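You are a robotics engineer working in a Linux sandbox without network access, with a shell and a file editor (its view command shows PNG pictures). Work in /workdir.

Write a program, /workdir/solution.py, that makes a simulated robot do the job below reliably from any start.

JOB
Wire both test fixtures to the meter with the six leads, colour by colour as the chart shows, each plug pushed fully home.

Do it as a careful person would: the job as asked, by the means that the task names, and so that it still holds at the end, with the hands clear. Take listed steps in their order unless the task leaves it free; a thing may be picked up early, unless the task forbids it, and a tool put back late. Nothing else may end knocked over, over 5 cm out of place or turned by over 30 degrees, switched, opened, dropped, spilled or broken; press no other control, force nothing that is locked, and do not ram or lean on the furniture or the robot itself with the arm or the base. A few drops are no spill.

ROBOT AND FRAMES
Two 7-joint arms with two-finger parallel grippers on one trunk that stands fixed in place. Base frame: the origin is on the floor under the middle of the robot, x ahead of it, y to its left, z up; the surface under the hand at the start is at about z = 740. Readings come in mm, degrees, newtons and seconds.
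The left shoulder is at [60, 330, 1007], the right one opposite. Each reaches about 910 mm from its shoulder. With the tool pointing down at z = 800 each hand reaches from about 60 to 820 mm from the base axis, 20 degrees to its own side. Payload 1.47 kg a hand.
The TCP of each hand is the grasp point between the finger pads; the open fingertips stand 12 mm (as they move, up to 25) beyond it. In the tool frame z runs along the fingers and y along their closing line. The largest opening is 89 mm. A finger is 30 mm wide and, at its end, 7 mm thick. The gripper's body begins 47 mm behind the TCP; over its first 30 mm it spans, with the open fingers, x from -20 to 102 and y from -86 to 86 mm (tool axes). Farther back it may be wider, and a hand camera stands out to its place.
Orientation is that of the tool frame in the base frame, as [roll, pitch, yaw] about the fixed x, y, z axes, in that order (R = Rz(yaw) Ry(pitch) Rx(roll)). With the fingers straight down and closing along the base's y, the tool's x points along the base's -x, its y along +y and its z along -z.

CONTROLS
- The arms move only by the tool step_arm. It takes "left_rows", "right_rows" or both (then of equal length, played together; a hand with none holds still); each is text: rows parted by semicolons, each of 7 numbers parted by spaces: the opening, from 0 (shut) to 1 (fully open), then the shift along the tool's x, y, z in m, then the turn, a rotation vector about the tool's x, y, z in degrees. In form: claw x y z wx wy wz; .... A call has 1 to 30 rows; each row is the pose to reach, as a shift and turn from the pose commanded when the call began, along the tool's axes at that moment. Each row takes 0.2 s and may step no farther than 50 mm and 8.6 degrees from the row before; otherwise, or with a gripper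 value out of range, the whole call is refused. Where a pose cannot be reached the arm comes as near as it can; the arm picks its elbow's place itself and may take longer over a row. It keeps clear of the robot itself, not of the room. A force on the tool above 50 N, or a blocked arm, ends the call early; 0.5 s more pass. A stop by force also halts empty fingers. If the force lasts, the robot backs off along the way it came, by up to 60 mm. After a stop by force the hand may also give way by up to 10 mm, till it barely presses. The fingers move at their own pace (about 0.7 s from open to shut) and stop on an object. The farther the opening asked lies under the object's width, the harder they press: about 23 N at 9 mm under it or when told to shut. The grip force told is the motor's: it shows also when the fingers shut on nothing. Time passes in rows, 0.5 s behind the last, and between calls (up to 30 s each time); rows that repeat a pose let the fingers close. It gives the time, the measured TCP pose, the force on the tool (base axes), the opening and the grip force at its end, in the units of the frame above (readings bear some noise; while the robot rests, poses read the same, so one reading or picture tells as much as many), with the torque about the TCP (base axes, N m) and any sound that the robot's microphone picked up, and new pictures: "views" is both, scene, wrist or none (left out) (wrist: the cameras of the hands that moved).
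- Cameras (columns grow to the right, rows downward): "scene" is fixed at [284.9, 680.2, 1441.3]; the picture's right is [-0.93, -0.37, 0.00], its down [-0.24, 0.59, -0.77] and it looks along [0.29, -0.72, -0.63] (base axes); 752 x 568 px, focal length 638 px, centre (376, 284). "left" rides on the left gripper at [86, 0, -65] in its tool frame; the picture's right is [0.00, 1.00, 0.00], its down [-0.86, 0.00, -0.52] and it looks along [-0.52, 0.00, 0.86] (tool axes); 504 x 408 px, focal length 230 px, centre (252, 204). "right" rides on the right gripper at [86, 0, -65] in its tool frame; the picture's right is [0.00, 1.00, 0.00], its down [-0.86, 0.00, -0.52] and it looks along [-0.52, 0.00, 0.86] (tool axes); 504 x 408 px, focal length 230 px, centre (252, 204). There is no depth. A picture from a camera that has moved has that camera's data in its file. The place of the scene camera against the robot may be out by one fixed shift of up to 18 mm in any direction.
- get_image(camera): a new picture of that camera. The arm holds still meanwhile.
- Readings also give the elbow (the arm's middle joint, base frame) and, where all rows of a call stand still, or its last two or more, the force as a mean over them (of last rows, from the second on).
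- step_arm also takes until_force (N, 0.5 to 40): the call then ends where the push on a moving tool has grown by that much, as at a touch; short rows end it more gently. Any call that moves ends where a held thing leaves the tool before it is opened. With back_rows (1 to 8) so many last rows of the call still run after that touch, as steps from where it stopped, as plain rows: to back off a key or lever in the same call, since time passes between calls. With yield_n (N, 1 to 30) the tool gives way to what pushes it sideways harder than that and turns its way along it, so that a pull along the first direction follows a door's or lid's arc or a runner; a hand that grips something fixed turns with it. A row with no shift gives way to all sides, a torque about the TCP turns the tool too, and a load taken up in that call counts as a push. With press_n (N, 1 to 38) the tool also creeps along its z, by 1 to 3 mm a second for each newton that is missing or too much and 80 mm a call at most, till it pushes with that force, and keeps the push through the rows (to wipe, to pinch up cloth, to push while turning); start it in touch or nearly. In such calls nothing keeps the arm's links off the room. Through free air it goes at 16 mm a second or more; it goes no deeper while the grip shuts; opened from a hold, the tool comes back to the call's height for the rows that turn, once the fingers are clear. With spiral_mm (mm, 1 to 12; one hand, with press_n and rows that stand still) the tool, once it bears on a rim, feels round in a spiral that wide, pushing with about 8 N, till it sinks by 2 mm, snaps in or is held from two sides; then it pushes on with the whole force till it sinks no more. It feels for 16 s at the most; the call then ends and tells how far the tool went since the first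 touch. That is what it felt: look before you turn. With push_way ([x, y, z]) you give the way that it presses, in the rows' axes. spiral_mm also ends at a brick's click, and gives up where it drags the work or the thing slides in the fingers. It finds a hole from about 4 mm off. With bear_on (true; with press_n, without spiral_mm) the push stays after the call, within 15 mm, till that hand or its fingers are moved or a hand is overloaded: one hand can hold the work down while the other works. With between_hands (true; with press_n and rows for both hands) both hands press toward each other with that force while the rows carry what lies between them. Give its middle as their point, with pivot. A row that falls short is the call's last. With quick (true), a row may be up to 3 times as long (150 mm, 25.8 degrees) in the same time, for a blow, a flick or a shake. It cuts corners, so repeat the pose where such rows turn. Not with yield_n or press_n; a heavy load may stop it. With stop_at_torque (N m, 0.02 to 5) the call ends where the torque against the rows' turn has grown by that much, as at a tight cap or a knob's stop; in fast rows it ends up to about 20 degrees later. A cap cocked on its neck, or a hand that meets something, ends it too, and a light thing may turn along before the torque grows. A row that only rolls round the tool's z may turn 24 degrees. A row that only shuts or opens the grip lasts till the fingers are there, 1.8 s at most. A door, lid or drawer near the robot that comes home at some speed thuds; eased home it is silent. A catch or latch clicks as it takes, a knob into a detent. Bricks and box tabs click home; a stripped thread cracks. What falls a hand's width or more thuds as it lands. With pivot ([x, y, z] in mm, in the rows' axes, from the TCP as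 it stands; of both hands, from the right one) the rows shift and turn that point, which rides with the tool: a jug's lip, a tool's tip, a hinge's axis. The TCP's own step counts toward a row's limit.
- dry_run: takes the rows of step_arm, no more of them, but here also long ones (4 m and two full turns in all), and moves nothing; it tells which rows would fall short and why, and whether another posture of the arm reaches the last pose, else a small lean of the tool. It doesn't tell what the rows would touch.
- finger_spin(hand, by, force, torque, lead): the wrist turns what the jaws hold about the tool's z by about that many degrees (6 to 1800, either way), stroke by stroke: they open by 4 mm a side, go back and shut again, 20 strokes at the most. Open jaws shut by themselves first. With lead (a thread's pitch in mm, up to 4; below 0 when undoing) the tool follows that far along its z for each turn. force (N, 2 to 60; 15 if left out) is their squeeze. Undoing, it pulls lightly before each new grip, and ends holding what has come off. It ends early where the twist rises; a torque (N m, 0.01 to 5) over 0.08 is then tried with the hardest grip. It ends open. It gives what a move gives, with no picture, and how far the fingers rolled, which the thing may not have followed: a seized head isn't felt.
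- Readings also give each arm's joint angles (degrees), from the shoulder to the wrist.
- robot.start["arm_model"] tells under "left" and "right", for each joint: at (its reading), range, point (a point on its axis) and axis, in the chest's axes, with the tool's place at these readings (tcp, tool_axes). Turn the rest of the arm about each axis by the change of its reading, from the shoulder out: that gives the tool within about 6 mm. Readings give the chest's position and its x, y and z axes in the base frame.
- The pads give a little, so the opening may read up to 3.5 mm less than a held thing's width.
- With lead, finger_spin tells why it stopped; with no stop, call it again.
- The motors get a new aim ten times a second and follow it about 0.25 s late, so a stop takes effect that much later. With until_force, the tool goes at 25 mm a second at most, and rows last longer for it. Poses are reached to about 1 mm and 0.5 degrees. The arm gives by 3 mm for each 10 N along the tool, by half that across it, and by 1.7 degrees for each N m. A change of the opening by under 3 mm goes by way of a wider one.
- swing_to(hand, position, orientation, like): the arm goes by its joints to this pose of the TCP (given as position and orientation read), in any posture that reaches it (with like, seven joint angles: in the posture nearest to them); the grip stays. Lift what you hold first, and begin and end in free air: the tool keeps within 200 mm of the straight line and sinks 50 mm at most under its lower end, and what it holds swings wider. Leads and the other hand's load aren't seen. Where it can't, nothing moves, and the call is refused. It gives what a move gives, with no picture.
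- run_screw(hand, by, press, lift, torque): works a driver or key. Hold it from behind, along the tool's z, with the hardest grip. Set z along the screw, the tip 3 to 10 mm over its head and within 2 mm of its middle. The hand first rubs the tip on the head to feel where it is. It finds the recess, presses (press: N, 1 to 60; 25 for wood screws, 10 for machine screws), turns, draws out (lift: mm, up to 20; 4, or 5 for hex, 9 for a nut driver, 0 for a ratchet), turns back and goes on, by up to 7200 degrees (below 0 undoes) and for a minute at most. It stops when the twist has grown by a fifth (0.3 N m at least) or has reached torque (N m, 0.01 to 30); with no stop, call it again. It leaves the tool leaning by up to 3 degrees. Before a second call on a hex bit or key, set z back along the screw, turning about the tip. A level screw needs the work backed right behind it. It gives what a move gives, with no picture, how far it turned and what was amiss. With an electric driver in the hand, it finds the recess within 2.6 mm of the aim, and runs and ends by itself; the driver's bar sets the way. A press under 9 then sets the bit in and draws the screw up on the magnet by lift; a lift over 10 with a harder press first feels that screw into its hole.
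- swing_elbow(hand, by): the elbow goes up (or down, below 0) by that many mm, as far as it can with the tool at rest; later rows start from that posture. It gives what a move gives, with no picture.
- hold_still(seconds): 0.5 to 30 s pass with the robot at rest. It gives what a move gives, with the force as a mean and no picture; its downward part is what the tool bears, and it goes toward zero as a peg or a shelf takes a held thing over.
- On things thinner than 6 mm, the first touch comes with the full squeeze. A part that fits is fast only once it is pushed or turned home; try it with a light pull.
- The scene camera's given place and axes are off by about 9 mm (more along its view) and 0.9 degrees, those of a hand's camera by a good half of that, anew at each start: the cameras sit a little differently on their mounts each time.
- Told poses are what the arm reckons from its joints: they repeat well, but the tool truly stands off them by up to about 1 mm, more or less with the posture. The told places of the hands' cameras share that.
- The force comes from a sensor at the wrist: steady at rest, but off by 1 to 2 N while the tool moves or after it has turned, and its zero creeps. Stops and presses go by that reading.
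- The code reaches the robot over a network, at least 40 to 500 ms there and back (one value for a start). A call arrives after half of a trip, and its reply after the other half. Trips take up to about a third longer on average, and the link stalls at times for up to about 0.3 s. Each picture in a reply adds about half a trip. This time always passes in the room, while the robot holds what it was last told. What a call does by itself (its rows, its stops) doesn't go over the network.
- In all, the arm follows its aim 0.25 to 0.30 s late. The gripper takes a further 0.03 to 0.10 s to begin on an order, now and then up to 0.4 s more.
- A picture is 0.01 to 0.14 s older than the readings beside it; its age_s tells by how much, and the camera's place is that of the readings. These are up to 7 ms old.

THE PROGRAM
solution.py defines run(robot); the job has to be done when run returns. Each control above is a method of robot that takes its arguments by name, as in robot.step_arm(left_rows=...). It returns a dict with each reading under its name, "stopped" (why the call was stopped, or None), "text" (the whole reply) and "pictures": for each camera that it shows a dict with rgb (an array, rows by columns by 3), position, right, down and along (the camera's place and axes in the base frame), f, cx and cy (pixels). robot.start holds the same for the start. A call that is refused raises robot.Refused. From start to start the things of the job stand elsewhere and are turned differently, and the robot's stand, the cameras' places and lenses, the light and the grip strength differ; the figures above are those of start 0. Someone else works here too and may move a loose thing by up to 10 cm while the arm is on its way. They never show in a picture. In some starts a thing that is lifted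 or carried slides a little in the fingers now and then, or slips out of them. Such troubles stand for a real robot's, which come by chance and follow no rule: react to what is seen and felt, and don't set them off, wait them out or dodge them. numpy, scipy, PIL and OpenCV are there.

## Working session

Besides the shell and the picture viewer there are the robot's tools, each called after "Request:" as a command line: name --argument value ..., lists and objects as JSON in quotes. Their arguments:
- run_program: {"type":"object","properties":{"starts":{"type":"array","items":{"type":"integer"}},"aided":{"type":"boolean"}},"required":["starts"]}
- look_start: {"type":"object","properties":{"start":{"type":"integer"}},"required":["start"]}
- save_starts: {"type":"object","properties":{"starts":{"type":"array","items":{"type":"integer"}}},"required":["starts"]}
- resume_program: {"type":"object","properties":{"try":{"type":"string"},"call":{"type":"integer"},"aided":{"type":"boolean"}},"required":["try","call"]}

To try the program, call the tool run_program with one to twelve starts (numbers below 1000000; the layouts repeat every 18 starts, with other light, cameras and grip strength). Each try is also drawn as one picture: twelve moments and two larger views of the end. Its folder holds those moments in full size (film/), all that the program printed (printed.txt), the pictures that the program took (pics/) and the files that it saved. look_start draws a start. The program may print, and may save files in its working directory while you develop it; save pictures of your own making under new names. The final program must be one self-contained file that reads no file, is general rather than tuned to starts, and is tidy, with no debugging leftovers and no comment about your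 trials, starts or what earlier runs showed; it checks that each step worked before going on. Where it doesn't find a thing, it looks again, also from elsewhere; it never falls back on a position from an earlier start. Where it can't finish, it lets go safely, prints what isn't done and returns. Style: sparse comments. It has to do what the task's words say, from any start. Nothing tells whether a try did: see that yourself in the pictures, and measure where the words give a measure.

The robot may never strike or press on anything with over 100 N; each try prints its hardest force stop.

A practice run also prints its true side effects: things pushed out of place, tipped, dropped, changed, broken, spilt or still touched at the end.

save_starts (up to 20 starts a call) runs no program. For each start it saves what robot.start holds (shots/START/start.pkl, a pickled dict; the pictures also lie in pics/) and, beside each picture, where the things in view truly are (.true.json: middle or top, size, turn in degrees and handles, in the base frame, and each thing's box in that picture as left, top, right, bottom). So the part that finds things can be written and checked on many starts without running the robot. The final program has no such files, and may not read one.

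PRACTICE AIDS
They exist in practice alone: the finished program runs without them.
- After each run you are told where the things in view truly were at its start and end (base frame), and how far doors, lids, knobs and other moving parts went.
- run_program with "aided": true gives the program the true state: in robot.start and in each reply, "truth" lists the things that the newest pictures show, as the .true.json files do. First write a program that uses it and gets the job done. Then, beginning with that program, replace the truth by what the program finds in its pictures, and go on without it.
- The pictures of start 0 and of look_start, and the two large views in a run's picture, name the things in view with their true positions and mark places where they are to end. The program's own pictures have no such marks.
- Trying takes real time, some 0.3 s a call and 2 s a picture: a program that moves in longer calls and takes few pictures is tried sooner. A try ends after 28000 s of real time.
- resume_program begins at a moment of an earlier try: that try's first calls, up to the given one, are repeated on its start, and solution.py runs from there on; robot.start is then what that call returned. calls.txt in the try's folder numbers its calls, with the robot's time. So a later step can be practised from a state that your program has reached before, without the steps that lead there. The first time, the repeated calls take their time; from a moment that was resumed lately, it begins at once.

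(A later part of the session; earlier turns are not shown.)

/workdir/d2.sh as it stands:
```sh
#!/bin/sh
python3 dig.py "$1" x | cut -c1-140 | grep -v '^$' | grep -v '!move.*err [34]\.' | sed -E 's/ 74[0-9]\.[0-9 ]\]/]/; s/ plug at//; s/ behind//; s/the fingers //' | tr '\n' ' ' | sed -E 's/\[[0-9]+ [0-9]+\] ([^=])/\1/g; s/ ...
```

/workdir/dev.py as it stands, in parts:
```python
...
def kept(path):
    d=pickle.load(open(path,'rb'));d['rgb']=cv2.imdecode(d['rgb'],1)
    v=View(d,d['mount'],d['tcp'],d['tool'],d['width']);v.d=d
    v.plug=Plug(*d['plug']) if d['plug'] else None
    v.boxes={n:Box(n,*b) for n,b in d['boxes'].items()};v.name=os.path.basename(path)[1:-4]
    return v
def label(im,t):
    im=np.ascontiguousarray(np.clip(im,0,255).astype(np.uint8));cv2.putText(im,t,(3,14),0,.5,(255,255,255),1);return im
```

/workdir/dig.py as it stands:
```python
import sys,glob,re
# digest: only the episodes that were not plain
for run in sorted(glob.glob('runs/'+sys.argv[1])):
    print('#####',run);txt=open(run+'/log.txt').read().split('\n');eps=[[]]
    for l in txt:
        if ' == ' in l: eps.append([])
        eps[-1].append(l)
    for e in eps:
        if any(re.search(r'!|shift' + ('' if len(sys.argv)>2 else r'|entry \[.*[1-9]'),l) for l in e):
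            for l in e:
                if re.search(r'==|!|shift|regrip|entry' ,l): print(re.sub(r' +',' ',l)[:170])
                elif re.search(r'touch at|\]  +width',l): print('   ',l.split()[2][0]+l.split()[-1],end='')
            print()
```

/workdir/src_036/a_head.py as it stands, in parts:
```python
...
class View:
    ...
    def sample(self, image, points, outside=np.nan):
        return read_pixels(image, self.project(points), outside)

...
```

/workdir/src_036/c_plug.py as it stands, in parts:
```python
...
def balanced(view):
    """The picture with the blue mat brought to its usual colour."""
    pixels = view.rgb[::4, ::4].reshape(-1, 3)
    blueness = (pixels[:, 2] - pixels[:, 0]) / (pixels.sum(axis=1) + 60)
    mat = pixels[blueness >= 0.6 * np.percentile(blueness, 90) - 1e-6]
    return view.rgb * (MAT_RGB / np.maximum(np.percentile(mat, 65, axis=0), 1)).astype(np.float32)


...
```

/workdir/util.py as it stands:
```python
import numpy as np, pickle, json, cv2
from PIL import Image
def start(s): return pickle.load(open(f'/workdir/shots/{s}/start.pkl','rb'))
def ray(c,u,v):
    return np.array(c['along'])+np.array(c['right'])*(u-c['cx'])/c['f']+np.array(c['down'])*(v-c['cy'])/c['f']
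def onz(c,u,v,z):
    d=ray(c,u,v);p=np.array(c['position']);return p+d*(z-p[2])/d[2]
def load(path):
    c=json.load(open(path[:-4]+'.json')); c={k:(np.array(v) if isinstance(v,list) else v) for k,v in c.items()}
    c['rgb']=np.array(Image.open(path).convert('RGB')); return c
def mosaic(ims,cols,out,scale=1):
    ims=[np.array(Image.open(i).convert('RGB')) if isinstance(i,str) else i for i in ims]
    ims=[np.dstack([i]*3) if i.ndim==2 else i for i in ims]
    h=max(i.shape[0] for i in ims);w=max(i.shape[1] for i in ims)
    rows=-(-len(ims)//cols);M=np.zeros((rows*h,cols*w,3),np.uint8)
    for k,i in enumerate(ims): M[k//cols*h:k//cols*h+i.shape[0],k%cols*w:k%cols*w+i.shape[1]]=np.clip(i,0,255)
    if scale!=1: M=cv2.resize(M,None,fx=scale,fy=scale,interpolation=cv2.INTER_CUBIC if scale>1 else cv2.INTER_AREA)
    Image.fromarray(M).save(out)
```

Request:
run_program --starts '[262,267,266,252,257,260,256,265,255,258,263,264]'

```text
start 262: the program ran to its end; ended at 541 s after 337 calls; force stops 0; side effects: none; picture: runs/040_start262/film.png
truly, at the start (base frame, mm): red test lead middle [420.0, 307.0, 743.0]; red plug middle [557.0, 315.0, 746.0], turned -100.0 degrees; red plug middle [545.0, 252.0, 746.0], turned -100.0 degrees; black test lead middle [410.0, 45.0, 743.0]; black plug middle [546.0, 62.0, 746.0], turned -97.0 degrees; black plug middle [538.0, -2.0, 746.0], turned -97.0 degrees; yellow test lead middle [311.0, 90.0, 742.0]; yellow plug middle [446.0, 108.0, 746.0], turned -96.0 degrees; yellow plug middle [439.0, 44.0, 746.0], turned -96.0 degrees; yellow test lead middle [411.0, -41.0, 743.0]; yellow plug middle [547.0, -39.0, 746.0], turned -103.0 degrees; yellow plug middle [533.0, -101.0, 746.0], turned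 -103.0 degrees; black test lead middle [430.0, -395.0, 743.0]; black plug middle [555.0, -366.0, 746.0], turned -94.0 degrees; black plug middle [570.0, -424.0, 746.0], turned -89.0 degrees; red test lead middle [438.0, -314.0, 743.0]
truly, at the end (base frame, mm): red test lead middle [473.0, 153.0, 761.0]; red plug middle [603.0, 241.0, 782.0], turned -89.0 degrees; red plug middle [592.0, 71.0, 782.0], turned -85.0 degrees; black test lead middle [475.0, 109.0, 761.0]; black plug middle [604.0, 205.0, 782.0], turned -89.0 degrees; black plug middle [595.0, 36.0, 782.0], turned -85.0 degrees; yellow test lead middle [477.0, 91.0, 760.0]; yellow plug middle [605.0, 169.0, 782.0], turned -89.0 degrees; yellow plug middle [598.0, 0.0, 782.0], turned -85.0 degrees; yellow test lead middle [491.0, -167.0, 758.0]; yellow plug middle [610.0, -144.0, 782.0], turned -85.0 degrees; yellow plug middle [609.0, -257.0, 782.0], turned -92.0 degrees; black test lead middle [512.0, -193.0, 774.0]; black plug middle [607.0, -108.0, 782.0], turned -85.0 degrees; black plug middle [608.0, -293.0, 782.0], turned -93.0 degrees; red test lead middle [509.0, -180.0, 765.0]
All twelve plugs are home.

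start 267: the program ran to its end; ended at 563 s after 344 calls; force stops 0; side effects: none; picture: runs/040_start267/film.png
truly, at the start (base frame, mm): red test lead middle [338.0, 383.0, 743.0]; red plug middle [472.0, 405.0, 746.0], turned -94.0 degrees; red plug middle [467.0, 342.0, 746.0], turned -94.0 degrees; black test lead middle [321.0, 96.0, 743.0]; black plug middle [456.0, 115.0, 746.0], turned -96.0 degrees; black plug middle [449.0, 51.0, 746.0], turned -96.0 degrees; yellow test lead middle [346.0, 190.0, 743.0]; yellow plug middle [479.0, 218.0, 746.0], turned -92.0 degrees; yellow plug middle [477.0, 154.0, 746.0], turned -92.0 degrees; yellow test lead middle [401.0, -17.0, 743.0]; yellow plug middle [535.0, 8.0, 746.0], turned -93.0 degrees; yellow plug middle [531.0, -56.0, 746.0], turned -93.0 degrees; black test lead middle [316.0, -273.0, 743.0]; black plug middle [451.0, -255.0, 746.0], turned -96.0 degrees; black plug middle [445.0, -318.0, 746.0], turned -96.0 degrees; red test lead middle [393.0, -161.0, 743.0]
truly, at the end (base frame, mm): red test lead middle [476.0, 200.0, 767.0]; red plug middle [571.0, 313.0, 782.0], turned -79.0 degrees; red plug middle [574.0, 123.0, 782.0], turned -90.0 degrees; black test lead middle [453.0, 171.0, 759.0]; black plug middle [578.0, 278.0, 782.0], turned -79.0 degrees; black plug middle [574.0, 87.0, 782.0], turned -90.0 degrees; yellow test lead middle [457.0, 145.0, 759.0]; yellow plug middle [585.0, 242.0, 782.0], turned -79.0 degrees; yellow plug middle [573.0, 51.0, 782.0], turned -90.0 degrees; yellow test lead middle [441.0, -148.0, 758.0]; yellow plug middle [573.0, -93.0, 782.0], turned -90.0 degrees; yellow plug middle [562.0, -218.0, 782.0], turned -86.0 degrees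; black test lead middle [448.0, -148.0, 760.0]; black plug middle [573.0, -57.0, 782.0], turned -90.0 degrees; black plug middle [565.0, -254.0, 782.0], turned -86.0 degrees; red test lead middle [465.0, -156.0, 762.0]
All twelve plugs are home.

start 266: the program ran to its end; ended at 774 s after 401 calls; force stops 0; side effects: none; picture: runs/040_start266/film.png
truly, at the start (base frame, mm): red test lead middle [467.0, 272.0, 744.0]; red plug middle [572.0, 359.0, 746.0], turned -64.0 degrees; red plug middle [599.0, 302.0, 746.0], turned -64.0 degrees; black test lead middle [472.0, 61.0, 743.0]; black plug middle [606.0, 87.0, 746.0], turned -92.0 degrees; black plug middle [601.0, 23.0, 746.0], turned -96.0 degrees; yellow test lead middle [533.0, 267.0, 743.0]; yellow plug middle [663.0, 223.0, 746.0], turned -125.0 degrees; yellow plug middle [626.0, 169.0, 746.0], turned -117.0 degrees; yellow test lead middle [490.0, -29.0, 743.0]; yellow plug middle [620.0, -29.0, 746.0], turned -106.0 degrees; yellow plug middle [616.0, -91.0, 746.0], turned -111.0 degrees; black test lead middle [388.0, -188.0, 739.0]; black plug middle [524.0, -178.0, 746.0], turned -99.0 degrees; black plug middle [513.0, -241.0, 746.0], turned -100.0 degrees; red test lead middle [512.0, -236.0, 743.0]
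truly, at the end (base frame, mm): red test lead middle [586.0, 236.0, 757.0]; red plug middle [712.0, 336.0, 782.0], turned -97.0 degrees; red plug middle [696.0, 128.0, 782.0], turned -86.0 degrees; black test lead middle [584.0, 193.0, 761.0]; black plug middle [708.0, 300.0, 782.0], turned -97.0 degrees; black plug middle [699.0, 92.0, 782.0], turned -85.0 degrees; yellow test lead middle [584.0, 170.0, 759.0]; yellow plug middle [704.0, 264.0, 782.0], turned -97.0 degrees; yellow plug middle [701.0, 57.0, 782.0], turned -86.0 degrees; yellow test lead middle [593.0, -162.0, 758.0]; yellow plug middle [712.0, -87.0, 782.0], turned -86.0 degrees; yellow plug middle [728.0, -210.0, 782.0], turned -90.0 degrees; black test lead middle [596.0, -161.0, 761.0]; black plug middle [709.0, -51.0, 782.0], turned -86.0 degrees; black plug middle [729.0, -246.0, 782.0], turned -89.0 degrees; red test lead middle [606.0, -157.0, 760.0]
All twelve plugs are home.

start 252: the program ran to its end; ended at 710 s after 370 calls; force stops 0; side effects: none; picture: runs/040_start252/film.png
truly, at the start (base frame, mm): red test lead middle [607.0, 300.0, 743.0]; red plug middle [713.0, 386.0, 746.0], turned -64.0 degrees; red plug middle [740.0, 328.0, 746.0], turned -64.0 degrees; black test lead middle [513.0, -25.0, 743.0]; black plug middle [637.0, 31.0, 746.0], turned -79.0 degrees; black plug middle [649.0, -32.0, 746.0], turned -79.0 degrees; yellow test lead middle [521.0, 108.0, 743.0]; yellow plug middle [619.0, 203.0, 746.0], turned -59.0 degrees; yellow plug middle [652.0, 148.0, 746.0], turned -59.0 degrees; yellow test lead middle [520.0, -122.0, 743.0]; yellow plug middle [653.0, -95.0, 746.0], turned -92.0 degrees; yellow plug middle [651.0,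 -159.0, 746.0], turned -92.0 degrees; black test lead middle [513.0, -353.0, 743.0]; black plug middle [648.0, -333.0, 746.0], turned -95.0 degrees; black plug middle [642.0, -396.0, 746.0], turned -95.0 degrees; red test lead middle [530.0, -240.0, 743.0]
truly, at the end (base frame, mm): red test lead middle [612.0, 162.0, 770.0]; red plug middle [718.0, 257.0, 782.0], turned -93.0 degrees; red plug middle [706.0, 77.0, 782.0], turned -93.0 degrees; black test lead middle [587.0, 126.0, 759.0]; black plug middle [715.0, 222.0, 782.0], turned -93.0 degrees; black plug middle [704.0, 41.0, 782.0], turned -93.0 degrees; yellow test lead middle [585.0, 110.0, 759.0]; yellow plug middle [713.0, 186.0, 782.0], turned -94.0 degrees; yellow plug middle [702.0, 5.0, 782.0], turned -93.0 degrees; yellow test lead middle [584.0, -188.0, 757.0]; yellow plug middle [695.0, -139.0, 782.0], turned -93.0 degrees; yellow plug middle [728.0, -236.0, 782.0], turned -93.0 degrees; black test lead middle [609.0, -185.0, 768.0]; black plug middle [697.0, -103.0, 782.0], turned -93.0 degrees; black plug middle [725.0, -272.0, 782.0], turned -93.0 degrees; red test lead middle [595.0, -189.0, 762.0]
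All twelve plugs are home.

start 257: the program ran to its end; ended at 709 s after 357 calls; force stops 0; side effects: none; picture: runs/040_start257/film.png
truly, at the start (base frame, mm): red test lead middle [425.0, 166.0, 742.0]; red plug middle [561.0, 175.0, 746.0], turned -100.0 degrees; red plug middle [550.0, 112.0, 746.0], turned -100.0 degrees; black test lead middle [474.0, -89.0, 743.0]; black plug middle [588.0, -13.0, 746.0], turned -70.0 degrees; black plug middle [610.0, -74.0, 746.0], turned -70.0 degrees; yellow test lead middle [530.0, 148.0, 744.0]; yellow plug middle [662.0, 161.0, 746.0], turned -96.0 degrees; yellow plug middle [655.0, 97.0, 746.0], turned -96.0 degrees; yellow test lead middle [533.0, -108.0, 745.0]; yellow plug middle [670.0, -139.0, 746.0], turned -129.0 degrees; yellow plug middle [630.0, -189.0, 746.0], turned -129.0 degrees; black test lead middle [412.0, -390.0, 742.0]; black plug middle [541.0, -348.0, 746.0], turned -80.0 degrees; black plug middle [547.0, -411.0, 746.0], turned -85.0 degrees; red test lead middle [504.0, -350.0, 743.0]
truly, at the end (base frame, mm): red test lead middle [593.0, 119.0, 760.0]; red plug middle [705.0, 212.0, 782.0], turned -78.0 degrees; red plug middle [722.0, 16.0, 782.0], turned -91.0 degrees; black test lead middle [595.0, 61.0, 763.0]; black plug middle [713.0, 177.0, 782.0], turned -78.0 degrees; black plug middle [722.0, -20.0, 782.0], turned -91.0 degrees; yellow test lead middle [600.0, 54.0, 760.0]; yellow plug middle [720.0, 142.0, 782.0], turned -78.0 degrees; yellow plug middle [721.0, -56.0, 782.0], turned -91.0 degrees; yellow test lead middle [593.0, -249.0, 761.0]; yellow plug middle [719.0, -200.0, 782.0], turned -91.0 degrees; yellow plug middle [724.0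, -284.0, 782.0], turned -99.0 degrees; black test lead middle [594.0, -228.0, 762.0]; black plug middle [720.0, -164.0, 782.0], turned -91.0 degrees; black plug middle [718.0, -319.0, 782.0], turned -99.0 degrees; red test lead middle [597.0, -236.0, 761.0]
All twelve plugs are home.

start 260: the program ran to its end; ended at 799 s after 450 calls; force stops 0; side effects: none; picture: runs/040_start260/film.png
truly, at the start (base frame, mm): red test lead middle [446.0, 117.0, 743.0]; red plug middle [552.0, 202.0, 746.0], turned -64.0 degrees; red plug middle [580.0, 145.0, 746.0], turned -67.0 degrees; black test lead middle [429.0, -87.0, 743.0]; black plug middle [565.0, -93.0, 746.0], turned -106.0 degrees; black plug middle [547.0, -154.0, 746.0], turned -106.0 degrees; yellow test lead middle [377.0, 54.0, 743.0]; yellow plug middle [511.0, 28.0, 746.0], turned -112.0 degrees; yellow plug middle [484.0, -30.0, 746.0], turned -115.0 degrees; yellow test lead middle [401.0, -194.0, 743.0]; yellow plug middle [535.0, -220.0, 746.0], turned -115.0 degrees; yellow plug middle [508.0, -278.0, 746.0], turned -115.0 degrees; black test lead middle [401.0, -456.0, 743.0]; black plug middle [536.0, -441.0, 746.0], turned -98.0 degrees; black plug middle [528.0, -505.0, 746.0], turned -98.0 degrees; red test lead middle [355.0, -375.0, 743.0]
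truly, at the end (base frame, mm): red test lead middle [490.0, -15.0, 760.0]; red plug middle [619.0, 82.0, 782.0], turned -80.0 degrees; red plug middle [611.0, -83.0, 782.0], turned -91.0 degrees; black test lead middle [493.0, -47.0, 760.0]; black plug middle [625.0, 47.0, 782.0], turned -80.0 degrees; black plug middle [610.0, -119.0, 782.0], turned -91.0 degrees; yellow test lead middle [496.0, -61.0, 762.0]; yellow plug middle [632.0, 11.0, 782.0], turned -80.0 degrees; yellow plug middle [609.0, -155.0, 782.0], turned -91.0 degrees; yellow test lead middle [498.0, -319.0, 760.0]; yellow plug middle [606.0, -299.0, 782.0], turned -91.0 degrees; yellow plug middle [615.0, -422.0, 782.0], turned -88.0 degrees; black test lead middle [491.0, -370.0, 762.0]; black plug middle [607.0, -263.0, 782.0], turned -91.0 degrees; black plug middle [616.0, -458.0, 782.0], turned -88.0 degrees; red test lead middle [502.0, -361.0, 761.0]
All twelve plugs are home.

start 256: the program ran to its end; ended at 619 s after 351 calls; force stops 0; side effects: none; picture: runs/040_start256/film.png
truly, at the start (base frame, mm): red test lead middle [433.0, 331.0, 743.0]; red plug middle [567.0, 359.0, 746.0], turned -92.0 degrees; red plug middle [565.0, 295.0, 746.0], turned -92.0 degrees; black test lead middle [425.0, 57.0, 743.0]; black plug middle [561.0, 89.0, 746.0], turned -90.0 degrees; black plug middle [553.0, 29.0, 746.0], turned -87.0 degrees; yellow test lead middle [375.0, 201.0, 743.0]; yellow plug middle [499.0, 256.0, 746.0], turned -79.0 degrees; yellow plug middle [511.0, 193.0, 746.0], turned -79.0 degrees; yellow test lead middle [424.0, -17.0, 743.0]; yellow plug middle [559.0, -18.0, 746.0], turned -101.0 degrees; yellow plug middle [546.0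, -82.0, 746.0], turned -108.0 degrees; black test lead middle [410.0, -406.0, 743.0]; black plug middle [510.0, -314.0, 746.0], turned -61.0 degrees; black plug middle [541.0, -370.0, 746.0], turned -61.0 degrees; red test lead middle [374.0, -206.0, 743.0]
truly, at the end (base frame, mm): red test lead middle [502.0, 221.0, 761.0]; red plug middle [634.0, 298.0, 782.0], turned -94.0 degrees; red plug middle [622.0, 130.0, 782.0], turned -95.0 degrees; black test lead middle [500.0, 185.0, 762.0]; black plug middle [632.0, 262.0, 782.0], turned -93.0 degrees; black plug middle [618.0, 94.0, 782.0], turned -95.0 degrees; yellow test lead middle [497.0, 153.0, 760.0]; yellow plug middle [629.0, 226.0, 782.0], turned -94.0 degrees; yellow plug middle [616.0, 58.0, 782.0], turned -95.0 degrees; yellow test lead middle [489.0, -108.0, 758.0]; yellow plug middle [603.0, -85.0, 782.0], turned -95.0 degrees; yellow plug middle [619.0, -196.0, 782.0], turned -105.0 degrees; black test lead middle [517.0, -114.0, 772.0]; black plug middle [606.0, -49.0, 782.0], turned -95.0 degrees; black plug middle [610.0, -231.0, 782.0], turned -105.0 degrees; red test lead middle [491.0, -126.0, 760.0]
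All twelve plugs are home.

start 265: the program ran to its end; ended at 683 s after 329 calls; force stops 0; side effects: none; picture: runs/040_start265/film.png
truly, at the start (base frame, mm): red test lead middle [390.0, 250.0, 743.0]; red plug middle [504.0, 329.0, 746.0], turned -72.0 degrees; red plug middle [523.0, 268.0, 746.0], turned -71.0 degrees; black test lead middle [435.0, 92.0, 743.0]; black plug middle [572.0, 95.0, 746.0], turned -102.0 degrees; black plug middle [558.0, 33.0, 746.0], turned -102.0 degrees; yellow test lead middle [445.0, 228.0, 743.0]; yellow plug middle [582.0, 225.0, 746.0], turned -105.0 degrees; yellow plug middle [563.0, 164.0, 746.0], turned -103.0 degrees; yellow test lead middle [423.0, -43.0, 744.0]; yellow plug middle [543.0, -6.0, 746.0], turned 111.0 degrees; yellow plug middle [551.0, -85.0, 746.0], turned 68.0 degrees; black test lead middle [471.0, -269.0, 743.0]; black plug middle [605.0, -296.0, 746.0], turned -115.0 degrees; black plug middle [578.0, -354.0, 746.0], turned -115.0 degrees; red test lead middle [425.0, -180.0, 743.0]
truly, at the end (base frame, mm): red test lead middle [541.0, 230.0, 761.0]; red plug middle [675.0, 323.0, 782.0], turned -85.0 degrees; red plug middle [654.0, 129.0, 782.0], turned -90.0 degrees; black test lead middle [543.0, 188.0, 760.0]; black plug middle [678.0, 287.0, 782.0], turned -85.0 degrees; black plug middle [653.0, 93.0, 782.0], turned -91.0 degrees; yellow test lead middle [545.0, 164.0, 760.0]; yellow plug middle [681.0, 251.0, 782.0], turned -85.0 degrees; yellow plug middle [653.0, 57.0, 782.0], turned -91.0 degrees; yellow test lead middle [528.0, -131.0, 760.0]; yellow plug middle [651.0, -87.0, 782.0], turned 89.0 degrees; yellow plug middle [646.0,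 -182.0, 782.0], turned 86.0 degrees; black test lead middle [549.0, -116.0, 773.0]; black plug middle [652.0, -51.0, 782.0], turned -90.0 degrees; black plug middle [644.0, -218.0, 782.0], turned -94.0 degrees; red test lead middle [538.0, -147.0, 763.0]
All twelve plugs are home.

start 255: the program ran to its end; ended at 684 s after 363 calls; force stops 0; side effects: none; picture: runs/040_start255/film.png
truly, at the start (base frame, mm): red test lead middle [498.0, 415.0, 743.0]; red plug middle [629.0, 378.0, 746.0], turned -119.0 degrees; red plug middle [598.0, 322.0, 746.0], turned -119.0 degrees; black test lead middle [506.0, 75.0, 743.0]; black plug middle [633.0, 123.0, 746.0], turned -81.0 degrees; black plug middle [641.0, 59.0, 746.0], turned -88.0 degrees; yellow test lead middle [476.0, 180.0, 743.0]; yellow plug middle [592.0, 251.0, 746.0], turned -72.0 degrees; yellow plug middle [612.0, 190.0, 746.0], turned -72.0 degrees; yellow test lead middle [486.0, 7.0, 743.0]; yellow plug middle [622.0, 8.0, 746.0], turned -102.0 degrees; yellow plug middle [607.0, -55.0, 746.0], turned -103.0 degrees; black test lead middle [506.0, -298.0, 743.0]; black plug middle [638.0, -253.0, 746.0], turned -80.0 degrees; black plug middle [638.0, -317.0, 746.0], turned -86.0 degrees; red test lead middle [504.0, -261.0, 743.0]
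truly, at the end (base frame, mm): red test lead middle [590.0, 225.0, 761.0]; red plug middle [707.0, 330.0, 782.0], turned -91.0 degrees; red plug middle [716.0, 124.0, 782.0], turned -93.0 degrees; black test lead middle [590.0, 188.0, 761.0]; black plug middle [707.0, 294.0, 782.0], turned -90.0 degrees; black plug middle [714.0, 88.0, 782.0], turned -93.0 degrees; yellow test lead middle [588.0, 155.0, 760.0]; yellow plug middle [707.0, 258.0, 782.0], turned -90.0 degrees; yellow plug middle [713.0, 52.0, 782.0], turned -93.0 degrees; yellow test lead middle [588.0, -132.0, 760.0]; yellow plug middle [706.0, -92.0, 782.0], turned -93.0 degrees; yellow plug middle [727.0, -189.0, 782.0], turned -97.0 degrees; black test lead middle [592.0, -125.0, 759.0]; black plug middle [707.0, -56.0, 782.0], turned -93.0 degrees; black plug middle [723.0, -225.0, 782.0], turned -97.0 degrees; red test lead middle [600.0, -133.0, 762.0]
All twelve plugs are home.

start 258: the program ran to its end; ended at 619 s after 319 calls; force stops 0; side effects: none; picture: runs/040_start258/film.png
truly, at the start (base frame, mm): red test lead middle [472.0, 221.0, 743.0]; red plug middle [608.0, 213.0, 746.0], turned -107.0 degrees; red plug middle [590.0, 152.0, 746.0], turned -107.0 degrees; black test lead middle [467.0, -23.0, 743.0]; black plug middle [600.0, -48.0, 746.0], turned -113.0 degrees; black plug middle [574.0, -107.0, 746.0], turned -117.0 degrees; yellow test lead middle [471.0, 60.0, 743.0]; yellow plug middle [608.0, 60.0, 746.0], turned -102.0 degrees; yellow plug middle [592.0, -2.0, 746.0], turned -107.0 degrees; yellow test lead middle [437.0, -191.0, 743.0]; yellow plug middle [570.0, -166.0, 746.0], turned -93.0 degrees; yellow plug middle [568.0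, -229.0, 746.0], turned -93.0 degrees; black test lead middle [430.0, -468.0, 744.0]; black plug middle [565.0, -444.0, 746.0], turned -92.0 degrees; black plug middle [560.0, -508.0, 746.0], turned -95.0 degrees; red test lead middle [480.0, -419.0, 743.0]
truly, at the end (base frame, mm): red test lead middle [537.0, 45.0, 761.0]; red plug middle [664.0, 139.0, 782.0], turned -75.0 degrees; red plug middle [660.0, -30.0, 782.0], turned -92.0 degrees; black test lead middle [541.0, 14.0, 760.0]; black plug middle [674.0, 104.0, 782.0], turned -75.0 degrees; black plug middle [658.0, -66.0, 782.0], turned -92.0 degrees; yellow test lead middle [546.0, -13.0, 761.0]; yellow plug middle [684.0, 70.0, 782.0], turned -75.0 degrees; yellow plug middle [657.0, -102.0, 782.0], turned -92.0 degrees; yellow test lead middle [537.0, -308.0, 759.0]; yellow plug middle [652.0, -246.0, 782.0], turned -92.0 degrees; yellow plug middle [678.0, -351.0, 782.0], turned -86.0 degrees; black test lead middle [591.0, -271.0, 770.0]; black plug middle [653.0, -210.0, 782.0], turned -92.0 degrees; black plug middle [681.0, -387.0, 782.0], turned -86.0 degrees; red test lead middle [556.0, -305.0, 761.0]
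All twelve plugs are home.

start 263: the program ran to its end; ended at 533 s after 325 calls; force stops 0; side effects: none; picture: runs/040_start263/film.png
truly, at the start (base frame, mm): red test lead middle [510.0, 110.0, 743.0]; red plug middle [623.0, 186.0, 746.0], turned -69.0 degrees; red plug middle [645.0, 126.0, 746.0], turned -69.0 degrees; black test lead middle [510.0, -178.0, 744.0]; black plug middle [616.0, -91.0, 746.0], turned -67.0 degrees; black plug middle [642.0, -149.0, 746.0], turned -67.0 degrees; yellow test lead middle [463.0, 35.0, 743.0]; yellow plug middle [595.0, 28.0, 746.0], turned -104.0 degrees; yellow plug middle [586.0, -32.0, 746.0], turned -107.0 degrees; yellow test lead middle [511.0, -209.0, 744.0]; yellow plug middle [646.0, -224.0, 746.0], turned -110.0 degrees; yellow plug middle [625.0, -284.0, 746.0], turned -106.0 degrees; black test lead middle [439.0, -518.0, 743.0]; black plug middle [569.0, -477.0, 746.0], turned -86.0 degrees; black plug middle [573.0, -541.0, 746.0], turned -86.0 degrees; red test lead middle [521.0, -329.0, 743.0]
truly, at the end (base frame, mm): red test lead middle [610.0, -41.0, 762.0]; red plug middle [706.0, 83.0, 782.0], turned -65.0 degrees; red plug middle [699.0, -85.0, 782.0], turned -89.0 degrees; black test lead middle [588.0, -45.0, 760.0]; black plug middle [721.0, 51.0, 782.0], turned -65.0 degrees; black plug middle [700.0, -121.0, 782.0], turned -89.0 degrees; yellow test lead middle [599.0, -86.0, 763.0]; yellow plug middle [736.0, 18.0, 782.0], turned -65.0 degrees; yellow plug middle [701.0, -157.0, 782.0], turned -89.0 degrees; yellow test lead middle [581.0, -348.0, 758.0]; yellow plug middle [705.0, -301.0, 782.0], turned -89.0 degrees; yellow plug middle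 [714.0, -410.0, 782.0], turned -104.0 degrees; black test lead middle [623.0, -304.0, 771.0]; black plug middle [704.0, -265.0, 782.0], turned -89.0 degrees; black plug middle [705.0, -445.0, 782.0], turned -104.0 degrees; red test lead middle [585.0, -349.0, 758.0]
All twelve plugs are home.

start 264: the program ran to its end; ended at 548 s after 323 calls; force stops 0; side effects: none; picture: runs/040_start264/film.png
truly, at the start (base frame, mm): red test lead middle [432.0, 223.0, 743.0]; red plug middle [551.0, 289.0, 746.0], turned -74.0 degrees; red plug middle [569.0, 228.0, 746.0], turned -74.0 degrees; black test lead middle [438.0, -37.0, 744.0]; black plug middle [558.0, 23.0, 746.0], turned -74.0 degrees; black plug middle [575.0, -39.0, 746.0], turned -81.0 degrees; yellow test lead middle [463.0, 72.0, 743.0]; yellow plug middle [570.0, 156.0, 746.0], turned -65.0 degrees; yellow plug middle [596.0, 98.0, 746.0], turned -65.0 degrees; yellow test lead middle [436.0, -99.0, 743.0]; yellow plug middle [570.0, -94.0, 746.0], turned -93.0 degrees; yellow plug middle [561.0, -154.0, 746.0], turned -101.0 degrees; black test lead middle [410.0, -437.0, 743.0]; black plug middle [530.0, -371.0, 746.0], turned -75.0 degrees; black plug middle [547.0, -433.0, 746.0], turned -75.0 degrees; red test lead middle [426.0, -283.0, 743.0]
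truly, at the end (base frame, mm): red test lead middle [543.0, 118.0, 761.0]; red plug middle [672.0, 206.0, 782.0], turned -92.0 degrees; red plug middle [665.0, 25.0, 782.0], turned -94.0 degrees; black test lead middle [542.0, 76.0, 761.0]; black plug middle [670.0, 170.0, 782.0], turned -92.0 degrees; black plug middle [662.0, -11.0, 782.0], turned -94.0 degrees; yellow test lead middle [541.0, 59.0, 760.0]; yellow plug middle [669.0, 134.0, 782.0], turned -92.0 degrees; yellow plug middle [660.0, -47.0, 782.0], turned -94.0 degrees; yellow test lead middle [523.0, -221.0, 758.0]; yellow plug middle [651.0, -190.0, 782.0], turned -94.0 degrees; yellow plug middle [650.0, -287.0, 782.0], turned -97.0 degrees; black test lead middle [546.0, -226.0, 767.0]; black plug middle [653.0, -155.0, 782.0], turned -93.0 degrees; black plug middle [646.0, -322.0, 782.0], turned -97.0 degrees; red test lead middle [532.0, -230.0, 761.0]
All twelve plugs are home.
```

```bash
cd /workdir && cp -r src src_040 && ./d2.sh '040*' 250 | grep -v '^$' && cat > ends.py <<'E'
from dev import *
# ends.py PREFIX : the last overview of side B of each run
ims=[]
for run in sorted(glob.glob('runs/%s*'%sys.argv[1])):
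    v=kept(sorted(glob.glob(run+'/v*_over.pkl'),key=lambda f:int(os.path.basename(f)[1:].split('_')[0]))[-2])
    m=v.boxes['meter'].centre
    y,x=np.meshgrid(m[1]+np.arange(10,-370,-1.),m[0]+np.arange(90,-230,-1.))
    ims.append(label(v.sample(balanced(v),np.dstack([x,y,0*x+746]),0)*1.2,run.split('start')[1]))
mosaic(ims,4,'tmp/a.png',.85)
E
python3 ends.py 040
```

```text
# runs/040_start252 
[286] red meter A [736.8 327.] 25.0 shift: left hold 65, skew 0 tilt 1 room 22.2, by [-59.9 -18.9 0. ] yaw 25 turn 7 entry [0. 0. 0.] t1.0 w2.8 
# runs/040_start255 
[194] black meter A [663.8 13.8] 75.0 shift: left hold 230, skew 0 tilt 1 room 1.2, by [-82.3 47.5 0. ] yaw -59 turn 0 entry [0. 0. 0.] t1.5 w2.0 
[237] black meter A [646.8 -59.8] -5.0 left tilt 6 skew 0 room -1.0 entry None shift: left hold 105, skew 0 tilt 1 room 7.1, by [-90. 107.2 0. ] yaw 92 turn 0 entry [0. 0. 0.] t1.5 w2.5 
# runs/040_start256 
[212] black meter A [575.5 25.8] 55.0 shift: left hold 155, skew 0 tilt 1 room 11.1, by [-70. 121.2 0. ] yaw 99 turn 0 entry [0. 0. 0.] t0.1 w2.4 
[254] black meter A [481. -3.5] -60.0 left tilt 6 skew 0 room -1.0 entry [-36. 15.] t-0.3 t1.1 w12.7!regrip [ 6.4 -11.4 0. ] t-0.3 w12.7 
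[313] red fixture A1 [562.5 358.2] 30.0 left tilt 6 skew 0 room 41.6 entry [0. 0.] t0.0 w12.7!check black meter A 0.7000000000000806 
# runs/040_start257 
[142] black meter B [ 580.8 -304.2] -15.0 right tilt 6 skew 0 room -1.0 entry [-18. -18.] t6.9!SETBACK came down on something 
[157] black meter B [ 580. -304.2] -15.0 shift: right hold 95, skew 0 tilt 1 room 22.3, by [-61.1 -72.8 0. ] yaw -139 turn 0 entry [0. 0. 0.] t1.3 w1.9 
# runs/040_start258 
[236] yellow meter A [590. -5.] -5.0 left tilt 10 skew 0 room 27.2 entry [0. 0.] t1.2 w12.7!probe [ 9.7 -1. -0.4] [-3.3 -0.4 -1. ] tilt 10 [-0.7 0.2 0. ] lean 0 
# runs/040_start260 
[173] black meter A [ 542.8 -151.] -15.0 left tilt 6 skew 0 room 23.8 entry [0. 0.] t0.8 w12.7!probe [0.9 0.1 0.4] [-0.9 0.2 0.9] tilt 6 [-1.1 0.1 0. ] lean 0 
[266] red meter A [588.8 149.5] 85.0 shift: left hold 65, skew -48 tilt 1 room 16.8, by [-75.2 22.8 0. ] yaw 33 turn 28 entry [0. 0. 0.] t-0.3 w2.4 
[287] red meter A [553. 177.] 80.0 left tilt 6 skew 0 room -1.0 entry [30. 0.] t0.5 t0.6!SETBACK did not close on the plug alone 
[307] red meter A [542.5 156.] 85.0 left tilt None skew None room -1.0 entry None shift: left hold 70, skew 0 tilt 1 room 7.8, by [-46. 0.1 0. ] yaw 189 turn -19 entry [0. 0. 0.] t0.7 w0.0!SETBACK got no hold 
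[329] red fixture A1 [534.8 184.] 70.0 left tilt 6 skew 0 room -1.0 entry [27. 0.] t0.5 t0.5!SETBACK did not close on the plug alone 
[349] red meter A [539. 151.5] 85.0 shift: left hold 45, skew 0 tilt 1 room 8.0, by [ 4.5 -48.7 0. ] yaw 85 turn -5 entry [0. 0. 0.] t0.5 w2.4 
[390] red fixture A1 [525.2 156.5] 55.0 shift: left hold 5, skew 0 tilt 1 room 51.2, by [ 30.5 -36.8 0. ] yaw 55 turn -15 entry [0. 0. 0.] t0.6 w12.7 
# runs/040_start262 
# runs/040_start263 
[218] black fixture A2 [613.5 -86.8] 10.0 left tilt 6 skew 0 room 20.1 entry [0. 0.] t0.7 w12.7!probe [ 8.9 4. -0.3] [-2.4 -0.7 0.7] tilt 6 [-0.4 -0.5 0. ] lean -0 
# runs/040_start264 
# runs/040_start265 
[99] yellow meter B [544.8 -7.2] 70.0 left tilt 6 skew 0 room -1.0 entry [0. 3.] 
# runs/040_start266 
[121] black meter B [ 538.5 -136.5] 5.0 right tilt 6 skew 0 room -1.0 entry None shift: right hold 60, skew 0 tilt 1 room 9.2, by [-6.3 43.7 0. ] yaw 5 turn 19 entry [0. 0. 0.] t1.1 w2.7 
[164] black fixture B2 [ 568.5 -172.] -5.0 right tilt 6 skew 0 room -1.0 entry [3. 6.] t5.8!SETBACK came down on something 
[179] black fixture B2 [ 569.5 -173.2] -5.0 shift: right hold 130, skew 0 tilt 1 room 24.6, by [-24.3 137.9 0. ] yaw -76 turn 0 entry [0. 0. 0.] t1.1 w2.4 
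[288] red meter A [644.5 287.8] 40.0 left tilt 18 skew -12 room -1.0 entry [27. 3.] t1.7 t2.0 w12.9!regrip [-8.7 -5.2 -0. ] t2.0 w12.9!probe [7.8 0.3 1.1] [-0.3 -0.2 1.2] tilt 18 [0.2 0.3 0. ] lean 0 !push again [-16.5 -3.1 2.6] [-1.2 0.3 0. ] snap 
# runs/040_start267 
[124] red meter B [ 556.2 -116.] -15.0 shift: right hold 220, skew 0 tilt 1 room 6.8, by [ 0. -80. 0.] yaw -83 turn 0 entry [0. 0. 0.] t0.8 w2.3 
```

View /workdir/tmp/a.png

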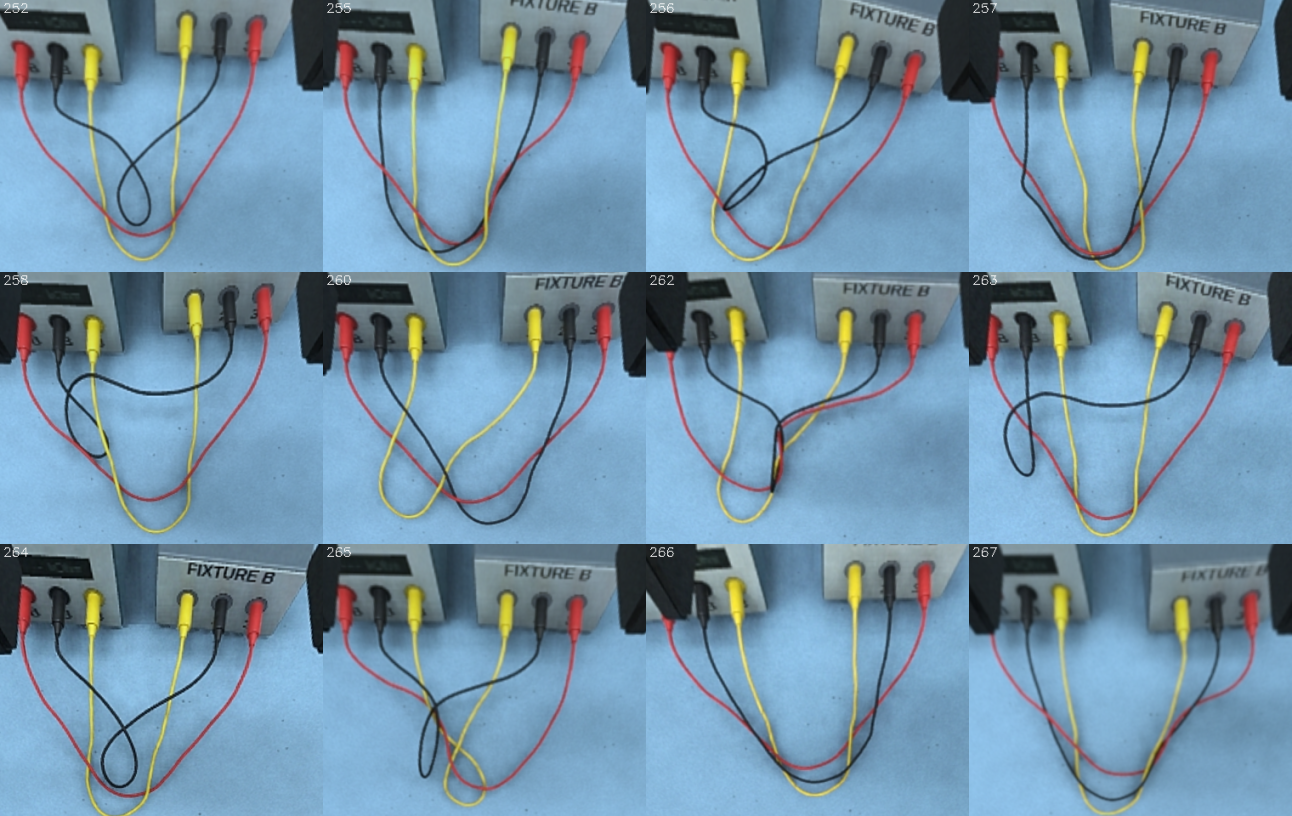

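View /workdir/runs/040_start260/film.png

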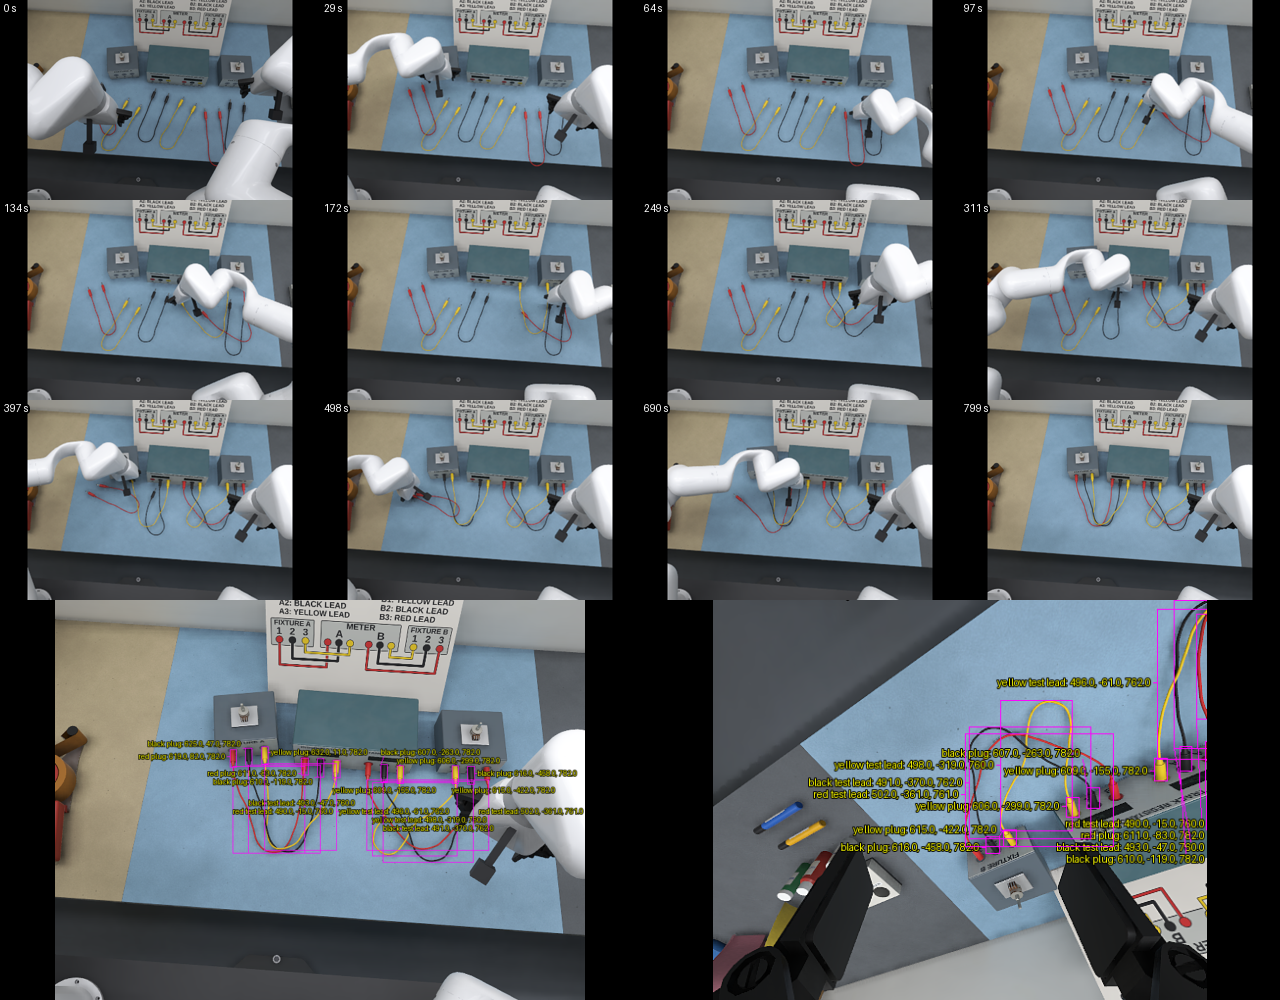

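```bash
cd /workdir && cat src/b_rig.py; ls runs/040_start260 | head -30; cat show.py
```

```text
# ---------------------------------------------------------------- meter and fixtures

@dataclass
class Box:
    """An instrument case; centre is the middle of the row of sockets on its front."""
    name: str
    centre: np.ndarray
    yaw: float

    @property
    def is_meter(self):
        return self.name == "meter"

    @property
    def offsets(self):
        return PITCH * np.array([3, 2, 1, -1, -2, -3] if self.is_meter else [1, 0, -1])

    @property
    def size(self):
        """Half width, depth, and height over the sockets."""
        return (134.0, 160.0, 68.0) if self.is_meter else (68.0, 120.0, 38.0)

    def sockets(self):
        return self.centre + np.outer(self.offsets, heading(self.yaw + 90))

    def corners(self, margin=0.0):
        half, depth, top = self.size
        return np.array([self.centre + d * heading(self.yaw) + s * heading(self.yaw + 90) + h * UP
                         for d in (-margin, depth) for s in (-half - margin, half + margin)
                         for h in (-SOCKET_HEIGHT, top)])

    def distance(self, points):
        """Level distance of points from the case."""
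        half, depth, _ = self.size
        q = points[..., :2] - self.centre[:2]
        d, s = q @ heading(self.yaw)[:2], q @ heading(self.yaw + 90)[:2]
        return np.hypot(np.maximum(np.maximum(-d, d - depth), 0), np.maximum(np.abs(s) - half, 0))


def panel_template(box, cell):
    """A coarse drawing of a case's front, and the heights of its rows."""
    paint = {"red": (0.9, 0.2, 0.2), "black": (0.17, 0.17, 0.2), "yellow": (1.05, 0.9, 0.15), None: (0.55, 0.58, 0.65)}
    half = box.size[0] - 6
    heights = np.arange(44.0 if box.is_meter else 34.0, -33, -cell)
    s, h = np.meshgrid(np.arange(-half, half + 0.1, cell), heights)
    image = np.ones(s.shape + (3,), np.float32)
    for offset, colour in zip(box.offsets, METER_COLOURS * 2 if box.is_meter else [None] * 3):
        image[np.hypot(s - offset, h) < RING_R] = paint[colour]
        image[np.hypot(s - offset, h) < 2.5] = 0.25
        image[(np.abs(s - offset) < 4.5) & (np.abs(h + 21) < 6)] = 0.65
    if box.is_meter:
        image[(np.abs(np.abs(s) - 2 * PITCH) < 40) & (np.abs(h - 30.5) < 9.5)] = 0.17
    else:
        image[(np.abs(s) < 39) & (h > 24)] = 0.62
    return cv2.GaussianBlur(image, (0, 0), 0.7), heights


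def find_panel(view, name, around, depth_range, side_range, yaws):
    """Sweeps upright planes through the picture; gives the case that matches best."""
    cell = 2.0
    template, heights = panel_template(Box(name, around, 0.0), cell)
    half = (template.shape[1] - 1) * cell / 2
    sides = np.arange(-side_range - half, side_range + half, cell)
    best, best_score = None, 0.3
    for yaw in yaws:
        ahead, left = heading(yaw), heading(yaw + 90)
        strip = around + sides[None, :, None] * left + heights[:, None, None] * UP
        for depth in np.arange(-depth_range, depth_range, 3.0):
            seen = view.sample(view.rgb, strip + depth * ahead, 0.0)
            scores = cv2.matchTemplate(seen, template, cv2.TM_CCOEFF_NORMED)[0]
            k = scores.argmax()
            if scores[k] > best_score and seen[:, k:k + template.shape[1]].std() > 4:
                best, best_score = Box(name, around + depth * ahead + (sides[k] + half) * left, float(yaw)), scores[k]
    if not best:
        raise Setback("a front panel was not seen")
    LOG("panel %.2f" % best_score)  # DEBUG
    return best


def find_rings(view, box, search, arc=360):
    """Pixel centres of a case's socket rings, by their index, going by so many degrees of their top."""
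    blue = np.ascontiguousarray(view.rgb[..., 2])
    left = heading(box.yaw + 90)
    turn = np.radians(90 + np.arange(4.5 - arc / 2, arc / 2, 9))
    spokes = np.outer(np.cos(turn), left) + np.outer(np.sin(turn), UP)
    steps = np.arange(-search, search + 0.1)
    shifts = (steps[:, None, None] * left + steps[None, :, None] * UP).reshape(-1, 3)
    radii = np.arange(RING_R - 3.5, RING_R + 3.5, 0.1)
    shape = np.c_[np.ones(len(turn)), np.cos(turn), np.sin(turn), np.cos(2 * turn), np.sin(2 * turn)]
    shape[:, 3:] *= arc == 360
    found = {}
    for index, point in enumerate(box.sockets()):
        outer, inner = (view.sample(blue, (point + shifts)[:, None] + r * spokes) for r in (RING_R + 2.5, RING_R - 2.5))
        contrast = np.percentile(np.nan_to_num(np.log((outer + 5) / (inner + 5))), 15, axis=1)
        if contrast.max() < 0.08:
            continue
        point = point + shifts[contrast.argmax()]
        for _ in range(3):
            profiles = view.sample(blue, point + radii[None, :, None] * spokes[:, None], 0.0)
            edge = radii[ndimage.gaussian_filter1d(profiles, 6, axis=1, order=1, mode="nearest").argmax(axis=1)]
            fit = np.linalg.lstsq(shape, edge, rcond=None)[0]
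            point = point + fit[1] * left + fit[2] * UP
        if np.std(edge - shape @ fit) < 0.45 and abs(fit[0] - RING_R) < 1.0 and np.hypot(*fit[3:]) < 0.8:
            found[index] = view.project(point)
    return found


def adjust(sightings, boxes, mount):
    """Fits a camera's mount and the cases' places to ring sightings: (view, case name, rings)."""
    names = list(boxes)
    begin = np.r_[mount, boxes[names[0]].centre[2], np.ravel([[*boxes[n].centre[:2], boxes[n].yaw] for n in names])]

    def placed(x):
        return {n: Box(n, at_height(row, x[6]), row[2]) for n, row in zip(names, x[7:].reshape(-1, 3))}

    def misses(x):
        cases = placed(x)
        return np.concatenate([(view.remount(x[:6]).project(cases[name].sockets()[list(rings)])
                                - list(rings.values())).ravel() for view, name, rings in sightings])

    def residuals(x):
        return np.r_[misses(x) / 0.3, x[:3] / 3.5, x[3:6] / 0.4, (x[6] - ROUGH_TABLE_Z - SOCKET_HEIGHT) / 3,
                     (x[7:] - begin[7:]) / 30]

    x = least_squares(residuals, begin, loss="soft_l1").x
    return x[:6], placed(x), float(np.percentile(np.abs(misses(x)), 80))


def find_again(view, box):
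    """A case's place from one view with a known mount; its sockets may hold plugs."""
    rings = find_rings(view, box, 9, 216)
    if len(rings) < 2:
        box = find_panel(view, box.name, box.centre, 110, 110, box.yaw + np.arange(-30, 31, 5))
        rings = find_rings(view, box, 9, 216)
        if not {0, len(box.offsets) - 1} <= set(rings):
            raise Setback("too few sockets were seen")
    points = view.meet(np.array(list(rings.values())), box.centre[2])
    left, centre = np.polyfit(box.offsets[list(rings)], points, 1)
    return Box(box.name, centre, yaw_of(left) - 90)


def find_hole(view, point, yaw, ring_is_black):
    """The socket's hole near the expected point, at the same height; None if it isn't seen."""
    left = heading(yaw + 90)
    s, h = np.meshgrid(*[np.arange(-4.5, 4.6, 0.3)] * 2)
    r = np.hypot(s, h)
    keep = (r < 4.5) & (h > -2.6)
    rim = 1.0 if ring_is_black else 0.7
    model = rim * ramp(r, 1.6, 2.8) + (-1.0 if ring_is_black else 0.3) * ramp(r, 2.7, 3.9)
    model = model[keep] - model[keep].mean()
    steps = np.arange(-3.5, 3.6, 0.2)
    centres = point + (steps[:, None, None] * left + steps[None, :, None] * UP).reshape(-1, 3)
    patch = np.outer(s[keep], left) + np.outer(h[keep], UP)
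    seen = view.sample(0.7 * view.rgb[..., 0] + 0.3 * view.rgb[..., 1], centres[:, None] + patch, 0.0)
    seen = seen - seen.mean(axis=1, keepdims=True)
    scores = seen @ model / (np.linalg.norm(seen, axis=1) * np.linalg.norm(model) + 1e-6)
    LOG("      hole score %.2f" % scores.max())  # DEBUG
    if scores.max() < 0.6:
        return None
    return view.meet(view.project(centres), point[2])[scores.argmax()]
calls.txt
film
film.png
joints.txt
log.txt
pics
printed.txt
solution.py
v016_survey0.pkl
v016_survey1.pkl
v016_survey2.pkl
v016_survey3.pkl
v016_survey4.pkl
v016_survey5.pkl
v030_survey0.pkl
v030_survey1.pkl
v030_survey2.pkl
v030_survey3.pkl
v030_survey4.pkl
v030_survey5.pkl
v032_over.pkl
v034_hover.pkl
v043_grip.pkl
v046_near.pkl
v050_pushed.pkl
v054_over.pkl
v056_hover.pkl
v065_grip.pkl
v068_near.pkl
v072_pushed.pkl
from dev import *
# show.py run:from-to[,..] pattern[,pattern] [cols] [scale]   (pictures turned upright)
ims=[]
for spec in sys.argv[1].split(','):
    run,rng=(spec.split(':')+['0-9999'])[:2];a,b=map(int,rng.split('-'))
    fs=sorted(f for p in sys.argv[2].split(',') for f in glob.glob(f'runs/{run}/v*_{p}*.pkl') if a<=int(os.path.basename(f)[1:].split('_')[0])<=b)
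    ims+=[label(v.rgb[::-1,::-1][50:360,92:-92]*1.2,run.split('start')[1]+':'+v.name) for v in map(kept,fs)]
mosaic(ims,int(sys.argv[3]) if len(sys.argv)>3 else 5,'tmp/a.png',float(sys.argv[4]) if len(sys.argv)>4 else 1)
```

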